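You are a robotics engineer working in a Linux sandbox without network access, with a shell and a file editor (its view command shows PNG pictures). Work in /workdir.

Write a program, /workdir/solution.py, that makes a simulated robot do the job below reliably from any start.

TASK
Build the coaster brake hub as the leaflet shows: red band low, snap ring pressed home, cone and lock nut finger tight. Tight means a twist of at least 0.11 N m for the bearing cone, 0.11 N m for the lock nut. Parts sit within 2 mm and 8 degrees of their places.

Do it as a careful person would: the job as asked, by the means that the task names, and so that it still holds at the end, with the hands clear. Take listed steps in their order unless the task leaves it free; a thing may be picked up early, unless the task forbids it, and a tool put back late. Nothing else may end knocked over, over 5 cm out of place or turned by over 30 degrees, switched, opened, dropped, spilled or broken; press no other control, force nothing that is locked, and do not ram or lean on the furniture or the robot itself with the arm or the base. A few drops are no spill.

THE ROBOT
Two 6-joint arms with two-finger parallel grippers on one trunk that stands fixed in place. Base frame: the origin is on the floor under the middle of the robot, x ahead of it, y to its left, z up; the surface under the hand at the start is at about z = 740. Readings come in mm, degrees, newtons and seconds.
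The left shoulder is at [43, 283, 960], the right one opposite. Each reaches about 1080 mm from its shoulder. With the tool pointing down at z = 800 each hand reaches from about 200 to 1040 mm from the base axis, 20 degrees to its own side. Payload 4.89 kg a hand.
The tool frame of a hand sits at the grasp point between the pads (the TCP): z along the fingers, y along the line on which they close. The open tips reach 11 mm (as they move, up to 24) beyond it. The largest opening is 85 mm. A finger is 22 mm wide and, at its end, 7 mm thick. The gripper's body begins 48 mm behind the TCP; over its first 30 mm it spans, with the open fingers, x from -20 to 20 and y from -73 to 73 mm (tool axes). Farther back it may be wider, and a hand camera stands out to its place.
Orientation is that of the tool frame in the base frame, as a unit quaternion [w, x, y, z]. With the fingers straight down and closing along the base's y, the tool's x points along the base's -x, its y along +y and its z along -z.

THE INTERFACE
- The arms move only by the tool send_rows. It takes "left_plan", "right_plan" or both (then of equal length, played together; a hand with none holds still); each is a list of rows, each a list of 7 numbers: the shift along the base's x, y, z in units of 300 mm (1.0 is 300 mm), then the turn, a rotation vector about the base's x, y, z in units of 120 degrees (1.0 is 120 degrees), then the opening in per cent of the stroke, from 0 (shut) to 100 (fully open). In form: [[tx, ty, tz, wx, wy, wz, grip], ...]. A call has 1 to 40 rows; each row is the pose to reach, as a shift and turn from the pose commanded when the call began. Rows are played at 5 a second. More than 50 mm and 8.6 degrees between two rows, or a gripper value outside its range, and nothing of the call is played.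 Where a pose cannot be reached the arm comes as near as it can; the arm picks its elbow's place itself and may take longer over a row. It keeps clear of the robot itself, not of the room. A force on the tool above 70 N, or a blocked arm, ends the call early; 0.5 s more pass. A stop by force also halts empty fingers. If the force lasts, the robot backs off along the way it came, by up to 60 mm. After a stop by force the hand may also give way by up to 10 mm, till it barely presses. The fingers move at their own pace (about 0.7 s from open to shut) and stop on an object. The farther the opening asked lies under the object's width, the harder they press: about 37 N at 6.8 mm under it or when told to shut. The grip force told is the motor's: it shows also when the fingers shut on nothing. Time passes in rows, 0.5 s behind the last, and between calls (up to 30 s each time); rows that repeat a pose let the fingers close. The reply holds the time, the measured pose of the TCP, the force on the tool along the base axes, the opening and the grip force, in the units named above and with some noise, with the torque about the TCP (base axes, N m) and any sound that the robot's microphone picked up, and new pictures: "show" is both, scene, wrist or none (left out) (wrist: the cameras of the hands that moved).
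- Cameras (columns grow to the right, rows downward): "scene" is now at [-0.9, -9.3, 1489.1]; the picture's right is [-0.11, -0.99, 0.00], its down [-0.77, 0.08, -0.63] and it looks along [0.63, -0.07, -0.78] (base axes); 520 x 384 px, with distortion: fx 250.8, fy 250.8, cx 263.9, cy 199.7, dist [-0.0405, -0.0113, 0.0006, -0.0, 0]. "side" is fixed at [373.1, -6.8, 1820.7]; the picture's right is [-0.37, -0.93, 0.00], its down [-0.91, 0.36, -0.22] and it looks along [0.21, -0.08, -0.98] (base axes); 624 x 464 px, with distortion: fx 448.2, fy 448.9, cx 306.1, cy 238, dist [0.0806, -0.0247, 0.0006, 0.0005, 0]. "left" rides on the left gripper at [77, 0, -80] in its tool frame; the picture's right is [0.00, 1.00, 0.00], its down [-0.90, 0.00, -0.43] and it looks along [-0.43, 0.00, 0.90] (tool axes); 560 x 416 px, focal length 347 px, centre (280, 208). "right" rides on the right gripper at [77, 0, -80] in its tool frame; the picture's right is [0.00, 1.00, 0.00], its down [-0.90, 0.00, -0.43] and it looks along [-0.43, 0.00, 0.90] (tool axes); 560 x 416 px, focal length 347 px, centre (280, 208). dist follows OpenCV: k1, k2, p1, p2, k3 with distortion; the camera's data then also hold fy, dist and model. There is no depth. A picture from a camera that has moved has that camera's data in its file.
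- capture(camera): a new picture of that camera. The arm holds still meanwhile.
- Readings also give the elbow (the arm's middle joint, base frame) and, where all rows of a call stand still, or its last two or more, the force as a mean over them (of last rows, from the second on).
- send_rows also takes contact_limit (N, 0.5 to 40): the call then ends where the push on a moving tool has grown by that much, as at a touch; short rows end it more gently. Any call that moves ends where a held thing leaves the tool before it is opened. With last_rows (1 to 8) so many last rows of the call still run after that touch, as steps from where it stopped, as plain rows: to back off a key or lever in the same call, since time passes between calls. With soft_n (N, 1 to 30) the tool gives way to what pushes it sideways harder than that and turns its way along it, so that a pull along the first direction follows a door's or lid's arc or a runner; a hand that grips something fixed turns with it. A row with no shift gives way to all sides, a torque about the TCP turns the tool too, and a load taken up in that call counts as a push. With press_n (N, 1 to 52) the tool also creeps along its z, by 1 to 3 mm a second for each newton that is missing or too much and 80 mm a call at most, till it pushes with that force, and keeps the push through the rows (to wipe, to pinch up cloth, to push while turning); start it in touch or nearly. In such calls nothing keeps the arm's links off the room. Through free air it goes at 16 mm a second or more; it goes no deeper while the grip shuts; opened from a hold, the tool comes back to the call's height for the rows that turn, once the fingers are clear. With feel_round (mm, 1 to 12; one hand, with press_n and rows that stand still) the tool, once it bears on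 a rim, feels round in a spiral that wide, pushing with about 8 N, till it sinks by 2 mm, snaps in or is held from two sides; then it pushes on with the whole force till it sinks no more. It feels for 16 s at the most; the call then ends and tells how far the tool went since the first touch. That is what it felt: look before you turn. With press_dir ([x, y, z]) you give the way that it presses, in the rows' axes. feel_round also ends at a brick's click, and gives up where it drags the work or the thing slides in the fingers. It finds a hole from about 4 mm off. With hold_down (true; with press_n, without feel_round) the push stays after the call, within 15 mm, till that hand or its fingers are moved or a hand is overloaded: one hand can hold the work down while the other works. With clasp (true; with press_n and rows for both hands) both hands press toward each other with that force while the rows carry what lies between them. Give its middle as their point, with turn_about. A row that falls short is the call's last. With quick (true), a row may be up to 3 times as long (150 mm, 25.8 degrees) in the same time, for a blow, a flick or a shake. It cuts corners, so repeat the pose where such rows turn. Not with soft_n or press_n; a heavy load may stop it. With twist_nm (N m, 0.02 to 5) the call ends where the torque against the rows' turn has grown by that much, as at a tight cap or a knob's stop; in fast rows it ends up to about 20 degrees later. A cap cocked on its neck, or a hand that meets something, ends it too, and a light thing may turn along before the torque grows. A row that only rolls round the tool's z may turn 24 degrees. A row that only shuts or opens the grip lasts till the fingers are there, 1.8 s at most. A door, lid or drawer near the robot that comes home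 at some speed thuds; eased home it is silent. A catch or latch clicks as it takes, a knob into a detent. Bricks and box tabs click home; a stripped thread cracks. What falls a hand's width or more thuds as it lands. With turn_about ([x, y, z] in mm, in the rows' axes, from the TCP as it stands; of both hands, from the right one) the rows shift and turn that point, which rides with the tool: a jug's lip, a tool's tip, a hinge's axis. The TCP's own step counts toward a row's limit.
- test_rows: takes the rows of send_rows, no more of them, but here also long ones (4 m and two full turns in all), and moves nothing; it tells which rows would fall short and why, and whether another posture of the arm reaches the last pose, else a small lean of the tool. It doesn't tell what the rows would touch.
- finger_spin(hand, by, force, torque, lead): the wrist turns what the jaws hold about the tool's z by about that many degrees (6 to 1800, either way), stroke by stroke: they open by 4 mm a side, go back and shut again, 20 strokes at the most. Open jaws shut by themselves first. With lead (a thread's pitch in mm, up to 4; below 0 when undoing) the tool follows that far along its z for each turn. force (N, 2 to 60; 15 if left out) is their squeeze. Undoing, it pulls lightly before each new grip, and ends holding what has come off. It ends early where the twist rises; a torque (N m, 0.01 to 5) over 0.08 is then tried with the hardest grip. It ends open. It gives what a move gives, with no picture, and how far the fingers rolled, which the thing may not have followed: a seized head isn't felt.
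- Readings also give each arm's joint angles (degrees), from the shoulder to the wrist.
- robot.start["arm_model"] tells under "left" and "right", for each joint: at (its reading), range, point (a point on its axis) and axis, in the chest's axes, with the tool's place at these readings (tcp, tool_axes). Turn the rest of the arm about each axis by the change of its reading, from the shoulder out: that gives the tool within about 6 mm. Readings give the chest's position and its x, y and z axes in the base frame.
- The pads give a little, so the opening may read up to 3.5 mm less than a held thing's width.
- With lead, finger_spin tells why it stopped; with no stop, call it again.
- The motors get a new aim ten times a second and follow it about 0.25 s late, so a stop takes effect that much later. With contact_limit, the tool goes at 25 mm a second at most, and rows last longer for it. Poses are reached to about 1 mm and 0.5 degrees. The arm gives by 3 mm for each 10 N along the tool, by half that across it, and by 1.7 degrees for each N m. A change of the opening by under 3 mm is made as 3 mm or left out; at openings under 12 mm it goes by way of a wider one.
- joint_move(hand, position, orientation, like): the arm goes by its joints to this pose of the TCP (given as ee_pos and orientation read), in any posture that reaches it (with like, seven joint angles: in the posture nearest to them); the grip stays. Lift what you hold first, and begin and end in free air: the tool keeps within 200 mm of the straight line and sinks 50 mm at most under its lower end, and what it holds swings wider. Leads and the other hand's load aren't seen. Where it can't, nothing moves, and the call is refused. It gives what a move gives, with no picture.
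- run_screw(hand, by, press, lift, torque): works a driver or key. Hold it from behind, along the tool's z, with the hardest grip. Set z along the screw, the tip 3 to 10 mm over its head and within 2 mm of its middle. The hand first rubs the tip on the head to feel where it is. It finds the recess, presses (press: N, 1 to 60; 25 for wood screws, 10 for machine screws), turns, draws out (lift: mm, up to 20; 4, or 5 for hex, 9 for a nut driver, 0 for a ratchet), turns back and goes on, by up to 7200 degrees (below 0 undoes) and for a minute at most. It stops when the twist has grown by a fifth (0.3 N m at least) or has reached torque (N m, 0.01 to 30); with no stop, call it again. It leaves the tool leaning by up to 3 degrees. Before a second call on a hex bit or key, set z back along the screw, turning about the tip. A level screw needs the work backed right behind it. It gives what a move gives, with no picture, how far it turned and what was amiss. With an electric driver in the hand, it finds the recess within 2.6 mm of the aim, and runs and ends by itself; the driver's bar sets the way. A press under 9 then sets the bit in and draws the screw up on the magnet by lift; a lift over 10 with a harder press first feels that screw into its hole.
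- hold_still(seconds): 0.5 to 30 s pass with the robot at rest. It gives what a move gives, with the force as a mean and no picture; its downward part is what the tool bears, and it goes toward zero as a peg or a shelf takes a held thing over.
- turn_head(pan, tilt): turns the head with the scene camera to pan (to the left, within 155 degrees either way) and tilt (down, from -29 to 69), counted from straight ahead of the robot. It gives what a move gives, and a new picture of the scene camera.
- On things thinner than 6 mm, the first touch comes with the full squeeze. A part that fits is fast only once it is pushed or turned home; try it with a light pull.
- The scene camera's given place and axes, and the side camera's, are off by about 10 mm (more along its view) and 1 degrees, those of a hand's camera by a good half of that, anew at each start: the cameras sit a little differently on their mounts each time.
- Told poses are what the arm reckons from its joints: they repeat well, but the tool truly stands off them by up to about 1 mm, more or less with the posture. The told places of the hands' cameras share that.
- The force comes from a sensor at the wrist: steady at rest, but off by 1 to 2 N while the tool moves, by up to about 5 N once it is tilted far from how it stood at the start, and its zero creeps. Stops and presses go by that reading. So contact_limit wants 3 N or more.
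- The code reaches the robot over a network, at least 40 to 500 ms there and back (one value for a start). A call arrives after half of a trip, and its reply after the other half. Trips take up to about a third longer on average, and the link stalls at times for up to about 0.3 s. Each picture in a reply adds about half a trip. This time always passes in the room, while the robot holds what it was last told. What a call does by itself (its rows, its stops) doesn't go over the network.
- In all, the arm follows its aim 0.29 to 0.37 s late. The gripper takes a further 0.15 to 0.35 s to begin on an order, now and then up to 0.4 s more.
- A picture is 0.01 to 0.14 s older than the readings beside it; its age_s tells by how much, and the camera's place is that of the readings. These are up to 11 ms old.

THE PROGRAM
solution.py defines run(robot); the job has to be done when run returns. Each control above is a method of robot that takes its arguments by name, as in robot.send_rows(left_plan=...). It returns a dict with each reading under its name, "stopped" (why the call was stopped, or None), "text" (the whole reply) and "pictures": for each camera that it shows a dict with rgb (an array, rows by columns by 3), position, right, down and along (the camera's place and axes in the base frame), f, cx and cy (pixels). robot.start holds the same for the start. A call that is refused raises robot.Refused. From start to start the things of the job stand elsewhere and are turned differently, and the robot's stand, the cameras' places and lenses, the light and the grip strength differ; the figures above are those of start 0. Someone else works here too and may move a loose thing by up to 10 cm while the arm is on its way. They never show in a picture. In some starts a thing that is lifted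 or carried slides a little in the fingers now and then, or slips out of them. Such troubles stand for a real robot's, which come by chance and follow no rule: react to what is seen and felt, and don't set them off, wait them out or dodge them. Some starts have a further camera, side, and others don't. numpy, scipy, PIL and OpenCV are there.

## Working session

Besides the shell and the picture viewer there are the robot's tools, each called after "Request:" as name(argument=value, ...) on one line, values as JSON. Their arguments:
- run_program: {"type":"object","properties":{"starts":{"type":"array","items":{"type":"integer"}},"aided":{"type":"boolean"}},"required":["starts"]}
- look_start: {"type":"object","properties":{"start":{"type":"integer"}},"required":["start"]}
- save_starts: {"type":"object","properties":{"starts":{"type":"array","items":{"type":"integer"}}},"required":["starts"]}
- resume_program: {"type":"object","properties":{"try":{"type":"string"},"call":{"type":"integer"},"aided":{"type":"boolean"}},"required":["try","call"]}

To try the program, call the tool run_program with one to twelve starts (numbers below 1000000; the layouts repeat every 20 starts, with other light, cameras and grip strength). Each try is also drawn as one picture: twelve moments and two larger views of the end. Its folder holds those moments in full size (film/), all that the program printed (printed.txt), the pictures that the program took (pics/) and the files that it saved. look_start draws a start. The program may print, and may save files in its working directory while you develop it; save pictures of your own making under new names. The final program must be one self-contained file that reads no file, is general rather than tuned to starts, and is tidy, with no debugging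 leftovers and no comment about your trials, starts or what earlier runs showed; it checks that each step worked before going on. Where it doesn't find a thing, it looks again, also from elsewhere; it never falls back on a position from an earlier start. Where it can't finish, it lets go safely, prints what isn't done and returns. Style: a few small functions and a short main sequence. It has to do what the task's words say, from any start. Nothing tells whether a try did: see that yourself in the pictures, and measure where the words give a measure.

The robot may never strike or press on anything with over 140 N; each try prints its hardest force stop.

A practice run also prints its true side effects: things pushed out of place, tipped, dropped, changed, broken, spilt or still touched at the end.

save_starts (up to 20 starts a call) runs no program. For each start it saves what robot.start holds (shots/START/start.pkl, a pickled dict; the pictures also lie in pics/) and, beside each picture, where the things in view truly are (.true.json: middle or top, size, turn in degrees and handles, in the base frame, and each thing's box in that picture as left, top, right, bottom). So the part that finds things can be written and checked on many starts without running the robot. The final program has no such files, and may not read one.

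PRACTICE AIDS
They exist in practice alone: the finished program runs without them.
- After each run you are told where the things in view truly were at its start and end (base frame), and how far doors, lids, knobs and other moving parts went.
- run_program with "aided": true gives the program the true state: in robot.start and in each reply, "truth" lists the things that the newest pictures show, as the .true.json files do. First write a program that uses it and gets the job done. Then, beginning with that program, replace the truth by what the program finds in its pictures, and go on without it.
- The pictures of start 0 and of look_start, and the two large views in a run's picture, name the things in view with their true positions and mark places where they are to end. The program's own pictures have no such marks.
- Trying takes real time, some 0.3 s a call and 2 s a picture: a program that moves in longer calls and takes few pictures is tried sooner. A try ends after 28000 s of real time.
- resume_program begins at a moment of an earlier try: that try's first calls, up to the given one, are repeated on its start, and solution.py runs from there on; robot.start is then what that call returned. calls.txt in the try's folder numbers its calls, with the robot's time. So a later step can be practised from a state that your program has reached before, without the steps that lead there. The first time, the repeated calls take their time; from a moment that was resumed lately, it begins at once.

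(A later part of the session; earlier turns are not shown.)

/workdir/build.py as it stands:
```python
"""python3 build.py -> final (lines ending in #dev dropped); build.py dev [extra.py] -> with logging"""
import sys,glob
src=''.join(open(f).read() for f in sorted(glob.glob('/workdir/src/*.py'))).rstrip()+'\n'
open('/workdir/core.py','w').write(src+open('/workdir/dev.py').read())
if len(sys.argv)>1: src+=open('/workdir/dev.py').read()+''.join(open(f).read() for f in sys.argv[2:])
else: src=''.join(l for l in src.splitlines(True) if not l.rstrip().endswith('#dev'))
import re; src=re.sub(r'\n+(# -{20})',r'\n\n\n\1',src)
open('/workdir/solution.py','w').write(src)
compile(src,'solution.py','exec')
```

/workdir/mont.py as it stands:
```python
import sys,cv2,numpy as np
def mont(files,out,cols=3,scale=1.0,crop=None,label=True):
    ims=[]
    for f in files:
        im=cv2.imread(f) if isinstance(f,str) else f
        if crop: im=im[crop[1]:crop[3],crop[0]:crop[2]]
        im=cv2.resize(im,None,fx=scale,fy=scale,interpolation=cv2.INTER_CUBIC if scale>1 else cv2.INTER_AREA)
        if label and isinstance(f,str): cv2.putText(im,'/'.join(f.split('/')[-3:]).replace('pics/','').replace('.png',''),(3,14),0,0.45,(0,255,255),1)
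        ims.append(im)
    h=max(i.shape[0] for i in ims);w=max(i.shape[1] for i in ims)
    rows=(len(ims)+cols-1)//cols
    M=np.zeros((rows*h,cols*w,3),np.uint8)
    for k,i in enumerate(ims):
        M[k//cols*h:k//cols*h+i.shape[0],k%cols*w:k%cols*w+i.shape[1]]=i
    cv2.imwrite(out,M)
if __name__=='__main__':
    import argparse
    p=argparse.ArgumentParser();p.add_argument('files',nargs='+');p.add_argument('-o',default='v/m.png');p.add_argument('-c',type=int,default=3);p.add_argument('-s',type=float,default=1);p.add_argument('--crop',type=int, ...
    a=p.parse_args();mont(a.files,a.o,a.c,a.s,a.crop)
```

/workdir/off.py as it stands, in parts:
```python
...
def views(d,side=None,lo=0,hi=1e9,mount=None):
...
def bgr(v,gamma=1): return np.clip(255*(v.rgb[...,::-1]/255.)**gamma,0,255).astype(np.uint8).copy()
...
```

```bash
cd /workdir && ls runs | tail -12 && cat t30.py && python3 t30.py 062_start113 'brake shoe' | tail -60
```

```text
059_start89
059_start93
059_start95
059_start99
060_start89
061_start63
062_start109
062_start113
062_start84
062_start92
062_start96
062_start97
import pickle,glob,sys
run,name=sys.argv[1:3]; last=None
for f in sorted(glob.glob(f'runs/{run}/pk/*.pkl')):
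    p=pickle.load(open(f,'rb'))
    s=[(t['centre'],t['yaw'],t['tilt'],t['foot_top_z']) for t in p['truth'] or [] if t['name']==name]
    if s and s!=last: print(p['n'],s); last=s
3 [([536.0, -104.0, 759.0], -10.0, 0, [746.0, 772.0]), ([478.0, -362.0, 747.0], -78.0, 90, [740.0, 753.0])]
159 [([535.0, -60.0, 920.0], 94.0, 1, [907.0, 933.0]), ([478.0, -362.0, 747.0], -78.0, 90, [740.0, 753.0])]
171 [([540.0, -60.0, 798.0], 94.0, 0, [785.0, 811.0]), ([478.0, -362.0, 747.0], -78.0, 90, [740.0, 753.0])]
181 [([540.0, -60.0, 798.0], 94.0, 0, [785.0, 811.0]), ([421.0, -331.0, 747.0], -76.0, 90, [740.0, 753.0])]
250 [([540.0, -60.0, 798.0], 94.0, 0, [785.0, 811.0]), ([747.0, -465.0, 779.0], -149.0, 90, [762.0, 796.0])]
257 [([540.0, -60.0, 798.0], 94.0, 0, [785.0, 811.0]), ([735.0, -472.0, 747.0], -148.0, 90, [738.0, 755.0])]
269 [([540.0, -60.0, 798.0], 94.0, 0, [785.0, 811.0]), ([396.0, -75.0, 777.0], 121.0, 1, [764.0, 790.0])]
277 [([540.0, -60.0, 798.0], 94.0, 0, [785.0, 811.0]), ([396.0, -75.0, 753.0], 121.0, 0, [740.0, 766.0])]
297 [([540.0, -60.0, 798.0], 94.0, 0, [785.0, 811.0]), ([481.0, -51.0, 747.0], 129.0, 90, [740.0, 753.0])]
359 [([540.0, -60.0, 798.0], 94.0, 0, [785.0, 811.0]), ([746.0, -465.0, 779.0], -60.0, 90, [762.0, 796.0])]
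366 [([540.0, -60.0, 798.0], 94.0, 0, [785.0, 811.0]), ([754.0, -477.0, 747.0], -60.0, 90, [738.0, 755.0])]
378 [([540.0, -60.0, 798.0], 94.0, 0, [785.0, 811.0]), ([396.0, -76.0, 779.0], -58.0, 180, [766.0, 792.0])]
385 [([540.0, -60.0, 798.0], 94.0, 0, [785.0, 811.0]), ([396.0, -76.0, 753.0], -58.0, 180, [740.0, 766.0])]
398 [([540.0, -60.0, 798.0], 94.0, 0, [785.0, 811.0]), ([568.0, -59.0, 921.0], 91.0, 180, [908.0, 934.0])]
414 [([540.0, -60.0, 798.0], 94.0, 0, [785.0, 811.0]), ([561.0, -59.0, 798.0], 91.0, 180, [784.0, 811.0])]
445 [([540.0, -60.0, 798.0], 94.0, 0, [785.0, 811.0]), ([561.0, -59.0, 798.0], 91.0, 180, [785.0, 811.0])]
468 [([541.0, -60.0, 798.0], 93.0, 0, [785.0, 811.0]), ([560.0, -59.0, 798.0], 92.0, 180, [785.0, 811.0])]
```

```bash
cd /workdir && cat show.py | head -30; ls runs/062_start113/pk | sed -n 1,400p | tr '\n' ' ' | cut -c1-1200; echo; python3 t30.py 062_start84 'brake shoe' | tail -5; python3 t30.py 062_start92 'brake shoe' | tail -8; grep -h -i -E "wiggle|tamp|sink" runs/062_*/notes.txt | head -60
```

```text
from off import *
import sys
V=[v for v in views(sys.argv[1]) if str(v.n) in sys.argv[2:] or len(sys.argv)==2]
print([v.n for v in V])
ims=[bgr(v,0.7) for v in V]
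for v,im in zip(V,ims): cv2.putText(im,str(v.n),(3,14),0,0.5,(0,255,255),1)
mont(ims,'v/m.png',3,1.0)
0003.pkl 0005.pkl 0007.pkl 0009.pkl 0011.pkl 0013.pkl 0015.pkl 0017.pkl 0019.pkl 0021.pkl 0024.pkl 0026.pkl 0028.pkl 0030.pkl 0032.pkl 0034.pkl 0036.pkl 0038.pkl 0040.pkl 0042.pkl 0044.pkl 0046.pkl 0048.pkl 0050.pkl 0052.pkl 0055.pkl 0057.pkl 0059.pkl 0061.pkl 0063.pkl 0065.pkl 0067.pkl 0070.pkl 0077.pkl 0090.pkl 0092.pkl 0095.pkl 0097.pkl 0100.pkl 0107.pkl 0117.pkl 0119.pkl 0122.pkl 0124.pkl 0127.pkl 0134.pkl 0141.pkl 0143.pkl 0147.pkl 0149.pkl 0152.pkl 0159.pkl 0171.pkl 0173.pkl 0176.pkl 0178.pkl 0181.pkl 0189.pkl 0191.pkl 0193.pkl 0195.pkl 0197.pkl 0199.pkl 0201.pkl 0203.pkl 0205.pkl 0207.pkl 0211.pkl 0213.pkl 0215.pkl 0217.pkl 0219.pkl 0221.pkl 0223.pkl 0225.pkl 0227.pkl 0229.pkl 0231.pkl 0233.pkl 0235.pkl 0238.pkl 0240.pkl 0243.pkl 0250.pkl 0257.pkl 0259.pkl 0262.pkl 0269.pkl 0277.pkl 0279.pkl 0284.pkl 0297.pkl 0299.pkl 0301.pkl 0303.pkl 0305.pkl 0307.pkl 0309.pkl 0311.pkl 0313.pkl 0315.pkl 0319.pkl 0321.pkl 0323.pkl 0325.pkl 0327.pkl 0330.pkl 0332.pkl 0334.pkl 0336.pkl 0338.pkl 0340.pkl 0342.pkl 0344.pkl 0347.pkl 0349.pkl 0352.pkl 0359.pkl 0366.pkl 0368.pkl 0371.pkl 0378.pkl 0385.pkl 0387.pkl 0391.pkl 0398.pkl 0414.pkl 0416.pkl 0420.pkl 0422.pkl 0424.pkl 0426.pkl 0429.pkl 043

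221 [([566.0, -10.0, 919.0], -89.0, 0, [906.0, 932.0]), ([541.0, -10.0, 798.0], 91.0, 0, [785.0, 811.0])]
231 [([559.0, -10.0, 798.0], -89.0, 0, [785.0, 811.0]), ([541.0, -10.0, 798.0], 91.0, 0, [785.0, 811.0])]
315 [([560.0, -10.0, 798.0], -88.0, 0, [785.0, 811.0]), ([541.0, -10.0, 798.0], 90.0, 0, [785.0, 811.0])]
376 [([560.0, -10.0, 798.0], -89.0, 0, [785.0, 811.0]), ([541.0, -10.0, 798.0], 90.0, 0, [785.0, 811.0])]
382 [([541.0, -10.0, 798.0], 90.0, 0, [785.0, 811.0])]
3 [([589.0, -148.0, 753.0], 157.0, 0, [740.0, 766.0]), ([503.0, -173.0, 753.0], -149.0, 0, [740.0, 766.0])]
161 [([589.0, -148.0, 753.0], 157.0, 0, [740.0, 766.0]), ([617.0, -59.0, 921.0], -91.0, 0, [908.0, 934.0])]
171 [([589.0, -148.0, 753.0], 157.0, 0, [740.0, 766.0]), ([609.0, -60.0, 798.0], -91.0, 0, [785.0, 811.0])]
188 [([583.0, -59.0, 921.0], 90.0, 0, [908.0, 934.0]), ([609.0, -60.0, 798.0], -91.0, 0, [785.0, 811.0])]
201 [([591.0, -60.0, 798.0], 91.0, 0, [785.0, 811.0]), ([610.0, -60.0, 798.0], -85.0, 0, [785.0, 811.0])]
253 [([590.0, -60.0, 798.0], 91.0, 0, [785.0, 811.0]), ([611.0, -59.0, 798.0], -84.0, 0, [785.0, 811.0])]
278 [([591.0, -60.0, 798.0], 91.0, 0, [785.0, 811.0]), ([610.0, -59.0, 798.0], -84.0, 0, [785.0, 811.0])]
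303 [([591.0, -60.0, 798.0], 92.0, 0, [785.0, 811.0]), ([610.0, -59.0, 798.0], -84.0, 0, [785.0, 811.0])]
[72]    sink  0.7 [ 0.3  0.1 -0.6]
[73]    sink  0.0 [ 0.1  0.  -0.7]
[79]    sink  0.2 [ 0.3  0.6 -1.1]
[80]    sink  1.2 [-0.5  0.5  1.3]
[97]    sink  -0.2 [-0.4 -0.2  0.4]
[98]    sink  -0.2 [-0.6 -0.3  0.8]
[105]    sink  -0.5 [ 0.2  0.  -0.4]
[106]    sink  1.0 [-0.4  0.4  2. ]
[123]    sink  -0.8 [-0.4 -0.7  1.3]
[124]    sink  0.5 [-0.6 -0.2  1.1]
[132]    sink  0.9 [-0.2  0.7  1.6]
[150]    sink  0.1 [ 0.1 -0.1  1. ]
[151]    sink  -0.5 [-0.4 -0.6  0.8]
[161]    sink  -0.4 [-0.3 -0.4  0.7]
[163]    sink  1.9 [ 2.6 -0.4  4.4]
[181]    sink  -0.3 [0.8 0.6 0.2]
[182]    sink  -0.1 [0.6 0.3 0.5]
[193]    sink  0.5 [0.3 0.1 0.7]
[195]    sink  1.8 [-4.3  0.9  3. ]
[218]    sink  -0.1 [-0.6 -0.5  1.2]
[219]    sink  0.2 [-0.5 -0.6  1.2]
[225]    sink  -0.1 [-0.1  0.5 -1.2]
[231]    sink the force on the tool changed  4.4 [ 0.5  0.4 -0.5]
[232]      wiggle 0.9 0.0 [ 0.69 -0.25] 0.0 [-1.4  -0.41  4.47]
[233]      wiggle 0.9 60.0 [ 0.59 -0.15] 0.0 [-0.62 -1.29  4.49]
[234]      wiggle 0.9 120.0 [-0.61  0.85] -2.1 [-0.08  0.37 -1.27]
[235]    sink  0.4 [ 0.5  0.5 -0.9]
[251]    sink  -0.0 [-0.4 -0.5  1.7]
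[257]    sink  0.1 [0.2 0.  0.5]
[260]    sink  the force on the tool changed 3.2 [0.3 0.3 0.8]
[276]    sink  0.4 [ 0.1 -1.1 -0.3]
[277]    sink  -0.4 [-0.1 -0.6 -0.1]
[283]    sink  the force on the tool changed 2.1 [-0.5 -0.8 -1.8]
[297]    sink  -0.1 [ 0.1 -0.2  0.1]
[298]    sink  0.2 [-0.2 -0.6  0.1]
[305]    sink  0.0 [-0.1 -0.1 -2.7]
[306]    sink  0.6 [-0.3 -0.6 -1.1]
[324]    sink  0.3 [0.1 0.6 1. ]
[325]    sink  -0.2 [0.3 0.3 0.8]
[331]    sink  0.1 [0.3 0.4 0.2]
[332]    sink  0.3 [0.9 0.9 0.5]
[337]    sink  0.8 [0.4 0.4 1.2]
[339]    sink  the force on the tool changed 4.1 [0.6 0.4 1.7]
[354]    sink  0.4 [-0.3 -0.1  0. ]
[355]    sink  -0.4 [-0.3 -0.2  0. ]
[363]    sink  1.3 [-0.7 -0.4  2.4]
[381]    sink  0.1 [0.7 0.6 1. ]
[382]    sink  0.4 [0.4 0.6 1. ]
[388]    sink  0.2 [0.5 0.7 0.8]
[392]    sink  1.5 [-0.4  0.7  4.4]
[416]    sink  -0.2 [0.3 0.4 0.9]
[417]    sink  0.2 [0.4 0.2 0.6]
[424]    sink  -0.1 [0.5 0.5 0.5]
[425]    sink the force on the tool changed  7.6 [ 0.3  0.3 -0.1]
[426]      wiggle 0.9 0.0 [ 1.09 -0.19] -1.0 [-0.2   0.49  0.19]
[427]    sink  1.8 [-0.6  1.1  5.9]
[445]    sink  0.5 [0.5 0.5 0.9]
[446]    sink  0.5 [0.5 0.5 0.7]
[452]    sink  0.5 [0.6 0.5 0.6]
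[455]    sink  -0.3 [0.  0.4 1.5]
```

```bash
cd /workdir && python3 - <<'E'
from off import *
V={v.n:v for v in views('runs/062_start113')}
ims=[]
for n in (159,398,414,445):
    v=V[n]; im=bgr(v,1.0); cv2.putText(im,str(n),(3,14),0,0.5,(0,255,255),1); ims.append(im)
mont(ims,'v/m.png',2,1.0)
E
for r in runs/062_*; do echo $r $(grep -c wiggle $r/notes.txt) $(cat $r/printed.txt | tr '\n' '|' | cut -c1-600); done
```

```text
runs/062_start109 11 The hub is built.|
runs/062_start113 5 Trouble: the brake shoe is no longer where it was.|Trouble: the left arm was stopped: stopped in row 12 (left hand): the held thing left the tool; the commanded pose is now the measured one.|Trouble: the bearing cone does not take the thread this way up.|The hub is built.|
runs/062_start84 44 The hub is built.|
runs/062_start92 32 The hub is built.|
runs/062_start96 16 The hub is built.|
runs/062_start97 22 Trouble: the driver is no longer where it was.|The hub is built.|
```

View /workdir/v/m.png

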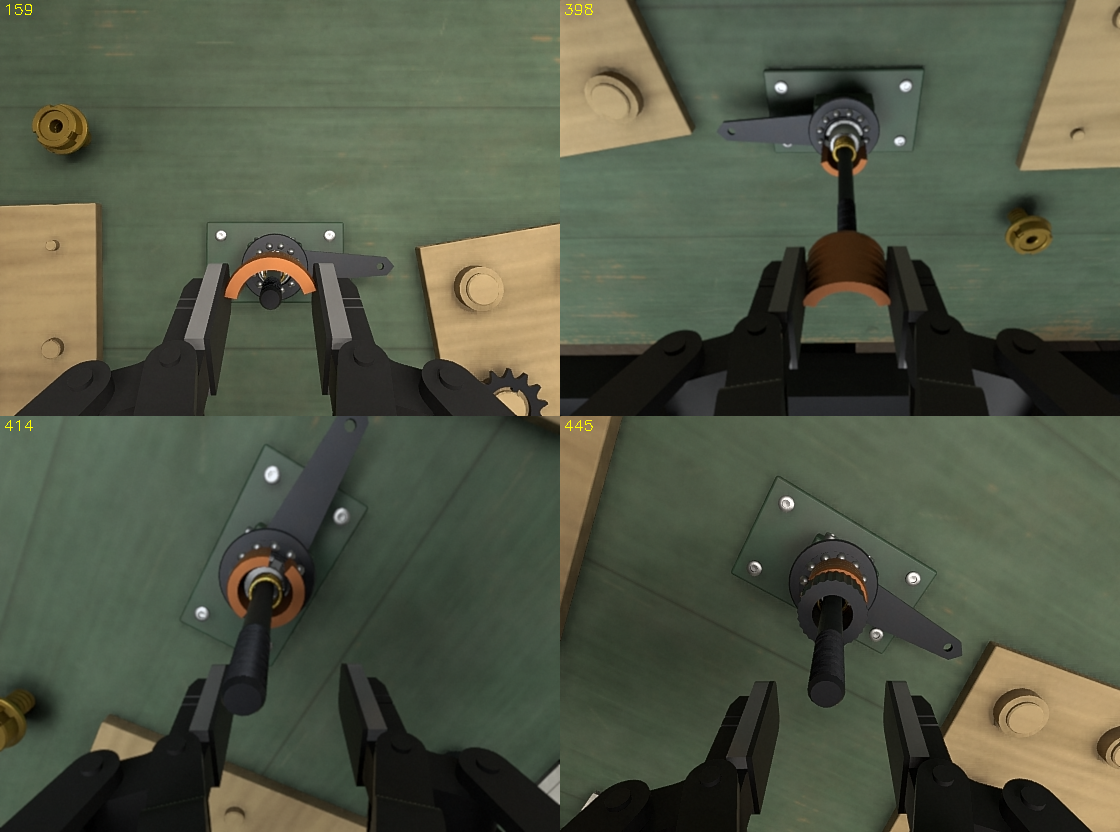

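```bash
cd /workdir && for r in runs/055_* runs/062_*; do echo $r $(awk '/STEP/{s=$0} /wiggle/{c[s]++} END{for(k in c) printf "%s:%d | ", substr(k,1,40), c[k]}' $r/notes.txt); done; grep -n "STEP" runs/062_start84/notes.txt | head -20
```

```text
runs/055_start60 [436] STEP 10 hub sprocket t=959:12 | [527] STEP 12 small ball ring t=1145:5 | [207] STEP 5 clutch cone t=464:1 |
runs/055_start63 [329] STEP 8 driver t=672:2 | [476] STEP 12 small ball ring t=956:1 | [212] STEP 5 clutch cone t=434:1 | [63] STEP 0 large dust cover t=140:1 |
runs/055_start67 [207] STEP 5 clutch cone t=484:12 | [300] STEP 7 large ball ring t=685:1 |
runs/055_start68 [366] STEP 7 large ball ring t=792:1 | [594] STEP 14 lock nut t=1399:3 | [277] STEP 5 clutch cone t=608:5 |
runs/055_start69 [479] STEP 10 hub sprocket t=1013:1 | [266] STEP 5 clutch cone t=573:5 | [552] STEP 12 small ball ring t=1155:1 | [384] STEP 7 large ball ring t=820:1 |
runs/055_start73 [330] STEP 7 large ball ring t=851:5 |
runs/055_start75 [530] STEP 12 small ball ring t=1241:8 | [264] STEP 5 clutch cone t=624:3 | [451] STEP 10 hub sprocket t=1066:3 |
runs/055_start79 [415] STEP 10 hub sprocket t=986:4 |
runs/062_start109 [400] STEP 10 hub sprocket t=840:1 | [203] STEP 5 clutch cone t=437:3 | [468] STEP 12 small ball ring t=970:7 |
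runs/062_start113 [584] STEP 10 hub sprocket t=1329:1 | [868] STEP 14 lock nut t=2296:4 |
runs/062_start84 [578] STEP 13 bearing cone t=1389:16 | [650] STEP 14 lock nut t=1655:4 | [234] STEP 5 clutch cone t=581:23 | [318] STEP 6 hub shell t=766:1 |
runs/062_start92 [204] STEP 5 clutch cone t=454:17 | [559] STEP 14 lock nut t=1280:1 | [467] STEP 12 small ball ring t=986:14 |
runs/062_start96 [484] STEP 11 snap ring t=1007:1 | [335] STEP 7 large ball ring t=735:7 | [436] STEP 10 hub sprocket t=928:7 | [524] STEP 12 small ball ring t=1087:1 |
runs/062_start97 [579] STEP 11 snap ring t=1291:1 | [522] STEP 10 hub sprocket t=1184:21 |
20:[63] STEP 0 large dust cover t=169
35:[90] STEP 1 large ball ring t=237
50:[119] STEP 2 clutch spring t=302
71:[178] STEP 3 brake shoe t=452
86:[207] STEP 4 brake shoe t=519
101:[234] STEP 5 clutch cone t=581
149:[318] STEP 6 hub shell t=766
177:[379] STEP 7 large ball ring t=918
192:[412] STEP 8 driver t=1001
205:[441] STEP 9 small dust cover t=1068
220:[475] STEP 10 hub sprocket t=1138
237:[515] STEP 11 snap ring t=1230
254:[548] STEP 12 small ball ring t=1317
269:[578] STEP 13 bearing cone t=1389
310:[650] STEP 14 lock nut t=1655
```

```bash
cd /workdir && cat src/h_job.py
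```

```text
# ---------------------------------------------------------------- building

def over_axle(bench, arm, goal, outward=0.0):
    """Carries the part over the axle and measures it. Returns the tool pose that has it upright at the goal."""
    arm.travel(shifted(goal @ inv(arm.held.T), (AXLE_TOP + 12 - goal[2, 3]) * Z + outward * goal[:3, 0]), bench.bodies())
    bench.see_held(arm)
    tool = goal @ inv(arm.held.T)
    if arm.room([shifted(tool, 1.5 * Z)], bench.bodies(), arm.width)[0] < -1:
        raise Failed("the %s has slid too far in the fingers" % arm.held.kind)
    return tool


def sink_in(arm, tool, height):
    """Lowers the held part to a height, feeling for the way in wherever it is held up."""
    for spin in (0, 3.5, -3.5, 0):
        if arm.sink(height) < 3:
            return
        arm.wiggle(turn(spin * Z, (tool @ arm.held.T)[:3, 3]) @ tool)
    if arm.sink(height) > 3:
        raise Failed("the %s does not go down" % arm.held.kind)


def slide_on(bench, arm, step, goal):
    """For a part that the fingers follow down the axle; it is lined up again where its tight fit begins."""
    tool = over_axle(bench, arm, goal)
    arm.go(shifted(tool, (AXLE_TOP + 4 - goal[2, 3]) * Z), 10)
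    for height in (step.mouth, -1) if step.mouth else (-1,):
        arm.settle(tool)
        sink_in(arm, tool, tool[2, 3] + height)


def drop_in(bench, arm, step, goal):
    """For a ring that the fingers cannot follow to its seat: it is let go just inside the fit."""
    tool = over_axle(bench, arm, goal)
    arm.go(shifted(tool, (AXLE_TOP + 4 - goal[2, 3]) * Z), 10)
    sink_in(arm, tool, tool[2, 3] + step.mouth)
    arm.settle(tool)
    if arm.sink(tool[2, 3] - 0.7, 0.7, 4) > 1.1:
        arm.wiggle(tool, 1.2)


def lay_on(bench, arm, step, goal):
    """A shoe goes down beside the brake cone, then in against it."""
    outward = goal[:3, 0]
    tool = over_axle(bench, arm, goal, 6)
    arm.go(shifted(tool, 6 * outward + 25 * Z), 20)
    arm.go(shifted(tool, 2 * outward + 14 * Z), 4)
    arm.settle(shifted(tool, 2 * outward))
    arm.sink(tool[2, 3] + 2)
    arm.line(shifted(arm.aim, -4 * outward), 0.7, contact_limit=4)
    note('   in', bool(arm.reply['stopped']), (arm.T - tool)[:3, 3], arm.force)  #dev
    if abs(arm.sink(tool[2, 3] - 2, 0.7, 5) - 2) > 2:
        raise Failed("the %s does not sit down" % step.kind)


def check_shoes(bench):
    """The shoes stand loose until the shell is over them. If one has been knocked off, the job goes back to it."""
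    middle, along = apply(bench.fixture.T, 58 * Z), heading(bench.fixture.T[:3, 0])
    views = bench.look(bench.nearer_arm(middle), middle, 2, 160, (10, 25), along + np.array([-15, 15, 165, 195]))
    shares = {part: copper_share(part, views, bench.bodies()) for part in bench.built if part.kind == "brake shoe"}
    note('  shoes', np.array([*shares.values()]))  #dev
    if min(shares.values()) < 0.35:
        bench.loose += [part for part in bench.built if part.kind == "clutch cone"]
        bench.built = [part for part in bench.built if part.kind != "clutch cone" and shares.get(part, 1) >= 0.35]
        raise Failed("a brake shoe has been knocked off")


def pinch_shoes(bench):
    """Nudges the two shoes together, without squeezing them. Returns the arm that did it."""
    middle, width = bench.fixture.T @ pose((0, 0, 57)), 2 * SHAPES["brake shoe"].high[0]
    poses = np.array([middle @ hand_pose((0, 0, 0), yaw, pitch) @ pose((-4 * np.sign(pitch), 0, 5 - tip_reach(width)))
                      for pitch in (28, -28, 40, -40) for yaw in (0, 180, 15, 195, -15, 165)])
    order = np.arange(len(poses))
    merits = [rate(arm, poses, bench.bodies(), width + 5, width + 5, 3) - order // 12 - (order % 6 > 1) / 2 for arm in bench.arms]
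    arm, tool = bench.arms[np.max(merits, 1).argmax()], poses[np.max(merits, 0).argmax()]
    note('  pinch', arm.side, np.max(merits), np.max(merits, 0).argmax())  #dev
    bench.park(but=arm)
    arm.grip(width + 13)
    arm.travel(shifted(tool, 30 * Z), bench.bodies())
    if arm.sink(tool[2, 3]) > 2:
        raise Failed("the fingers meet something beside the shoes")
    arm.settle(tool)
    arm.grip(width)
    note('  pinched', arm.width, arm.force, arm.reply[arm.side + '_grip_force'])  #dev
    arm.grip(width + 13)
    arm.rise(60)
    return arm


def close_shoes(bench):
    """Brings the shoes in so that the shell can pass over them. That may lift the clutch cone, which is then coaxed back."""
    check_shoes(bench)
    clutch = bench.built[-1]
    for _ in range(3):
        arm = pinch_shoes(bench)
        lifted = (touch_top(bench, arm, clutch, 20) - arm.T)[2, 3] < -1.6
        if lifted:
            tamp(bench, arm, clutch, 20, 1.6)
        arm.rise(8, 5)
        arm.grip(32)
        arm.rise(70)
        if not lifted:
            return
    raise Failed("the clutch cone does not stay down between the shoes")


def find_notches(bench):
    """Measures how the driver is turned, which the sprocket's tabs have to match."""
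    driver = next(part for part in bench.built if part.kind == "driver")
    views = bench.look(bench.nearer_arm(driver.middle), driver.middle + 20 * Z, 3, 150, (-20, -5, 10))
    fit_spin(driver, views, bench.bodies(but=driver), range(0, 120, 3))


def astride(bench, arm, part, height, width):
    """Brings the finger tips, pointing straight down, over the part. Returns the tool pose that has them at a height of it."""
    easy = -20 * arm.sign
    tool = hand_pose(part.T[:3, 3] + (height + tip_reach(width)) * Z, easy + wrap(heading(-arm.aim[:3, 0]) - easy, 60))
    if np.linalg.norm((arm.aim - tool)[:2, 3]) > 20:
        arm.travel(shifted(tool, (AXLE_TOP + 40 - tool[2, 3]) * Z), bench.bodies())
    arm.go(shifted(tool, max(arm.aim[2, 3] - tool[2, 3], 3) * Z), 10)
    return tool


def touch_top(bench, arm, part, width):
    """Sets the finger tips on top of the part. Returns the tool pose that they have there if the part is on its seat."""
    tool = astride(bench, arm, part, part.shape.high[2], width)
    arm.sink(tool[2, 3] + 10)
    arm.grip(width)
    arm.settle(tool)
    arm.sink(tool[2, 3] - 3.5, 0.45, 4)
    note('   top %.1f' % (arm.T - tool)[2, 3])  #dev
    return tool


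def tamp(bench, arm, part, width=None, slack=1.3):
    """Feels whether a ring lies as low as it should, and coaxes it down with the finger tips if not."""
    tool = touch_top(bench, arm, part, width or 1.28 * part.shape.high[0])
    for _ in range(3):
        if arm.T[2, 3] > tool[2, 3] + slack and arm.wiggle(tool):
            arm.sink(tool[2, 3] - 3.5, 0.45, 4)
    if not -2.4 < arm.T[2, 3] - tool[2, 3] <= slack:
        raise Failed("the %s does not lie on its seat" % part.kind)


def press_home(bench, arm, part):
    """Presses the snap ring down with the finger tips until it snaps."""
    tamp(bench, arm, part, 36.5, 2.8)
    for force in (15, 30, 42, 52):
        arm.play([arm.aim] * 10, press_n=force)
        note('   press', force, arm.T[:3, 3], arm.force, arm.width, 'heard' in arm.reply['text'])  #dev
        if "snap" in arm.reply["text"] or "click" in arm.reply["text"]:
            return
    arm.rise(20, 5)
    if (touch_top(bench, arm, part, 36.5) - arm.T)[2, 3] < -0.6:
        raise Failed("the snap ring does not snap")


def tighten(bench, arm, part):
    """Turns the part down its thread until two tries in a row meet the torque, and feels that it has reached its seat.
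    One that lies on its seat and still turns freely has the wrong end down."""
    width, tight, free = GRIPS[part.kind][0].width, 0, 0
    arm.grip(width + 12)
    while tight < 2 and free < 4:
        tool = astride(bench, arm, part, 3.2, width)
        if arm.sink(tool[2, 3], 2) > 2:
            raise Failed("the fingers meet something beside the %s" % part.kind)
        arm.settle(tool)
        reply = arm.spin(by=900, force=15, torque=0.2, lead=1.0)
        note('   spin', (arm.T - tool)[:3, 3], arm.width, reply['stopped'], [l for l in reply['text'].split('\n') if 'rolled' in l or 'heard' in l])  #dev
        if arm.width < width + 3:
            raise Failed("the %s is not between the fingers" % part.kind)
        tight, free = (tight + 1, free) if "torque asked" in str(reply["stopped"]) else (0, free + 1)
    arm.rise(16, 4)
    tool = touch_top(bench, arm, part, 14)
    if not -2.4 < arm.T[2, 3] - tool[2, 3] <= 1.4:
        raise Failed("the %s is not down on its seat" % part.kind)
    if not tight:
        part.reverse()
        bench.loose.append(part)
        raise Failed("the %s does not take the thread this way up" % part.kind)


# A part and the height of its seat over the table; how it is put on, how far above the seat it is let go, and how far
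# above that its tight fit begins; what has to be done first, and what then.
Step = collections.namedtuple("Step", "kind height put above mouth first then", defaults=(slide_on, 0.0, 0, None, None))
STEPS = [
    Step("large dust cover", 34, mouth=13),
    Step("large ball ring", 38, mouth=9),
    Step("clutch spring", 56),
    Step("brake shoe", 45, lay_on),
    Step("brake shoe", 45, lay_on),
    Step("clutch cone", 67, mouth=7, first=check_shoes),
    Step("hub shell", 38.5, mouth=33, first=close_shoes),
    Step("large ball ring", 104, drop_in, 2.5, 5, then=tamp),
    Step("driver", 83.5),
    Step("small dust cover", 113, mouth=13),
    Step("hub sprocket", 116.3, mouth=10, first=find_notches),
    Step("snap ring", 119.5, drop_in, 2.3, 5, then=press_home),
    Step("small ball ring", 120.7, drop_in, 2.7, 4, then=tamp),
    Step("bearing cone", 126.5, above=5.5, then=tighten),
    Step("lock nut", 137.7, above=7.3, then=tighten),
]


def seats(bench, step):
    """The poses in which the part may end."""
    frame, yaws = bench.fixture.T, range(0, 360, 15)
    if step.kind == "brake shoe":
        taken = [part.T[:3, 0] @ frame[:3, 1] for part in bench.built if part.kind == step.kind]
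        yaws = [yaw for yaw in (90, -90) if all(yaw * side < 0 for side in taken)]
    if step.kind == "hub sprocket":
        driver = next(part for part in bench.built if part.kind == "driver")
        yaws = heading((inv(frame) @ driver.T)[:3, 0]) + np.array([0, 120, 240])
    return [frame @ pose(step.height * Z) @ turn(yaw * Z) for yaw in yaws]


def find_on_axle(bench, views, part, least=0.15):
    """Looks for the part on its seat and on the axle above it. Returns it as seen if that many of its edges are, or None."""
    others, trials = [body for body in bench.bodies(but=part) if body.kind != "column"], []
    for lift, spin in itertools.product(np.arange(0, AXLE_TOP - part.T[2, 3], 4), PHASES.get(part.kind, [0])):
        if lift > 10 and max(trials[:3], key=lambda trial: trial[0])[0] > 0.45:
            break
        seen, free = Body(part.kind, shifted(part.T, lift * Z) @ turn(spin * Z)), 2 if lift else 0.7
        trials.append((fit(seen, views, freedom([1.5, 1.5, free], [2 * free, 2 * free, 4]), others) - 0.08 * bool(lift), seen))
    share, seen = max(trials, key=lambda trial: trial[0])
    note('  seated %.2f' % share, np.array([t[0] for t in trials[:5]]), seen.middle - part.middle, rotvec(seen.T @ inv(part.T)), true_state(bench, part))  #dev
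    alike = [body for body in others if METALS.get(body.kind) == METALS.get(part.kind)]
    note('    through %.2f' % shining_through(seen, views, others), np.array(evidence(seen, views, alike)))  #dev
    share += 0.05 * ("ball ring" in part.kind) - shining_through(seen, views, others) / 2
    find_on_axle.merit = share; note('    net %.2f' % share)  #dev
    return seen if share > least and not missing(seen, views, alike) else None


def near_seat(seen, seat, above=0.0):
    off = (seen.T - seat)[:3, 3]
    return np.hypot(*off[:2]) < 3 and -3 < off[2] < above + 3 and angle(seen.T[:3, 2], Z) < 7


def check_seated(bench, arm, part):
    """Looks whether the part is on its seat; in doubt, the other arm looks too."""
    bench.built.append(part)
    try:
        for arm in (arm, bench.arms[arm is bench.arms[0]]):
            views = bench.look(arm, part.middle, 2, 160, BAND_PITCHES if part.kind == "hub shell" else (-5, 10, 25))
            seen = find_on_axle(bench, views, part)
            if seen and near_seat(seen, part.T):
                return check_band(bench, seen, views) if part.kind == "hub shell" else None
    finally:
        bench.built.pop()
    raise Failed("the %s is not on its seat" % part.kind)


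def check_band(bench, shell, views):
    """The red band has to be low. A shell that is the other way up is noted as such, to be taken off again."""
    low = band_share(shell, views)
    shell.reverse()
    note('  band %.2f %.2f' % (low, band_share(shell, views)))  #dev
    if band_share(shell, views) > low + 0.1:
        bench.loose.append(shell)
        raise Failed("the red band is not low")


def put_on(bench, step):
    """Puts the step's part on the axle, unless it is there already. Returns the arm to go on with, and the seat."""
    for part in filter(bench.on_axle, bench.loose):
        seat = min(seats(bench, step), key=lambda seat: np.linalg.norm(seat - part.T))
        if part.kind == step.kind and near_seat(part, seat, step.above * (step.then is tighten)):
            bench.loose.remove(part)
            arm = bench.nearer_arm(part.middle)
            bench.park(but=arm)
            return arm, seat
    for part in [part for part in bench.loose if bench.on_axle(part) and part.kind != step.kind]:
        bench.rearrange(part)
    if step.first and (step.first is check_shoes or not any(map(bench.on_axle, bench.loose))):
        step.first(bench)
    goals = [shifted(seat, step.above * Z) for seat in seats(bench, step)]
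    way = bench.fetch(step.kind, goals)
    step.put(bench, way.arm, step, way.goal)
    bench.let_go(way.arm)
    return way.arm, shifted(way.goal, -step.above * Z)


def install(bench):
    """One try at the next step. Its end is felt with the finger tips where they go on working, and looked at elsewhere."""
    step = STEPS[len(bench.built)]
    dump(bench, '%02d' % len(bench.built)); note('STEP', len(bench.built), step.kind, 't=%.0f' % max(a.reply['time_s'] for a in bench.arms))  #dev
    arm, seat = put_on(bench, step)
    part = Body(step.kind, seat)
    if step.then:
        step.then(bench, arm, part)
        arm.rise(8, 5)
        arm.grip(arm.width + 8)
        arm.rise(40)
    else:
        check_seated(bench, arm, part)
    bench.built.append(part)
    for arm in bench.arms:
        arm.tried = []


def free_hands(bench):
    """Puts down what a hand still holds, and lifts the hands."""
    for arm in bench.arms:
        arm.play([arm.aim] * 3)
        if arm.holds():
            bench.put_aside(arm)
        arm.held = None
        if arm.aim[2, 3] < 1000:
            arm.grip(arm.width + 6)
            arm.rise(45, 6)


def search_axle(bench, step, views, least):
    """Notes the step's part as loose on the axle, if it is lacking and the views show it there."""
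    for seat in seats(bench, step)[:2 if step.kind == "brake shoe" else 1]:
        if step.kind not in bench.lacking() or any(part.kind == step.kind for part in filter(bench.on_axle, bench.loose)):
            return
        seen = find_on_axle(bench, views, Body(step.kind, seat), least)
        if seen:
            if seen.kind == "hub sprocket":
                fit_spin(seen, views, bench.built, SPINS[seen.kind])
            bench.loose.append(seen)


def recover(bench):
    """Frees the hands and finds everything anew. Meanwhile a column stands in for what may have stayed on the axle."""
    step = STEPS[len(bench.built)]
    free_hands(bench)
    bench.loose = [part for part in bench.loose if not bench.on_axle(part) or part.kind != step.kind or part.T[2, 2] < -0.9]
    column = Body("column", bench.fixture.T, Shape((step.height, AXLE_TOP - TABLE + 10, SHAPES[step.kind].high[0]), spacing=8))
    bench.furniture.append(column)
    try:
        far = bench.overview(bench.arms[0]) + bench.overview(bench.arms[1])
        near = bench.look(bench.nearer_arm(column.middle), column.middle, 3, 190, (-5, 10, 25))
        search_axle(bench, step, near, 0.35)
        bench.take_stock(far)
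        search_axle(bench, step, near, 0.15)
        if step.kind in bench.lacking():
            bench.look_closer(step.kind, far + near)
    finally:
        bench.furniture.pop()


def clear_hands(bench):
    free_hands(bench)
    bench.park()


def let_all_go(bench):
    """The last resort for a part that cannot be put aside: it is lowered until it bears on something, and let go there."""
    for arm in bench.arms:
        if arm.holds():
            arm.sink(TABLE + 15, 2, 5)
            bench.let_go(arm)


def persist(bench, job, repair, tries):
    """Tries a job, with the repair before each further try, until it has worked. Returns whether it has."""
    for attempt in range(tries):
        try:
            if attempt:
                repair(bench)
            job(bench)
            return True
        except (Failed, ValueError) as trouble:
            print("Trouble: %s." % trouble)
            note("TROUBLE", trouble)  #dev
            if isinstance(trouble, ValueError): import traceback; note(traceback.format_exc())  #dev
    return False


def run(robot):
    robot = Rec(robot)  #dev
    bench = Bench(robot)
    going = persist(bench, Bench.survey, free_hands, 3)
    for _ in range(2 * len(STEPS)):
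        going = going and len(bench.built) < len(STEPS) and persist(bench, install, recover, 10)
    persist(bench, clear_hands, let_all_go, 3)
    left = [step.kind for step in STEPS[len(bench.built):]]
    print("Not done: %s." % ", ".join(left) if left else "The hub is built.")
```

```bash
cd /workdir && python3 build.py && python3 lint.py; md5sum solution.py; wc -l solution.py; grep -n -E "#dev|truth|note\(|open\(|pickle" solution.py | head; rm -rf src_063 && cp -r src src_063 && cp solution.py final_063.py; df -h /workdir | tail -1; free -g | head -2
```

```text
undefined set()
attrs never read set()
1854 lines; longest [129, 129, 130, 130, 130] over 140: 0 over 130: 0 over 120: 63
['def shifts_into_open(part, bodies):', '    for shift in shifts_into_open(part, bodies):']
e0a8aefae2246b0e43e683f1baa7f2d2  solution.py
1853 solution.py
1134:def shifts_into_open(part, bodies):
1159:    for shift in shifts_into_open(part, bodies):
/dev/vda        252G  8.8G   73G  11% /
               total        used        free      shared  buff/cache   available
Mem:               3           0           3           0           0           3
```

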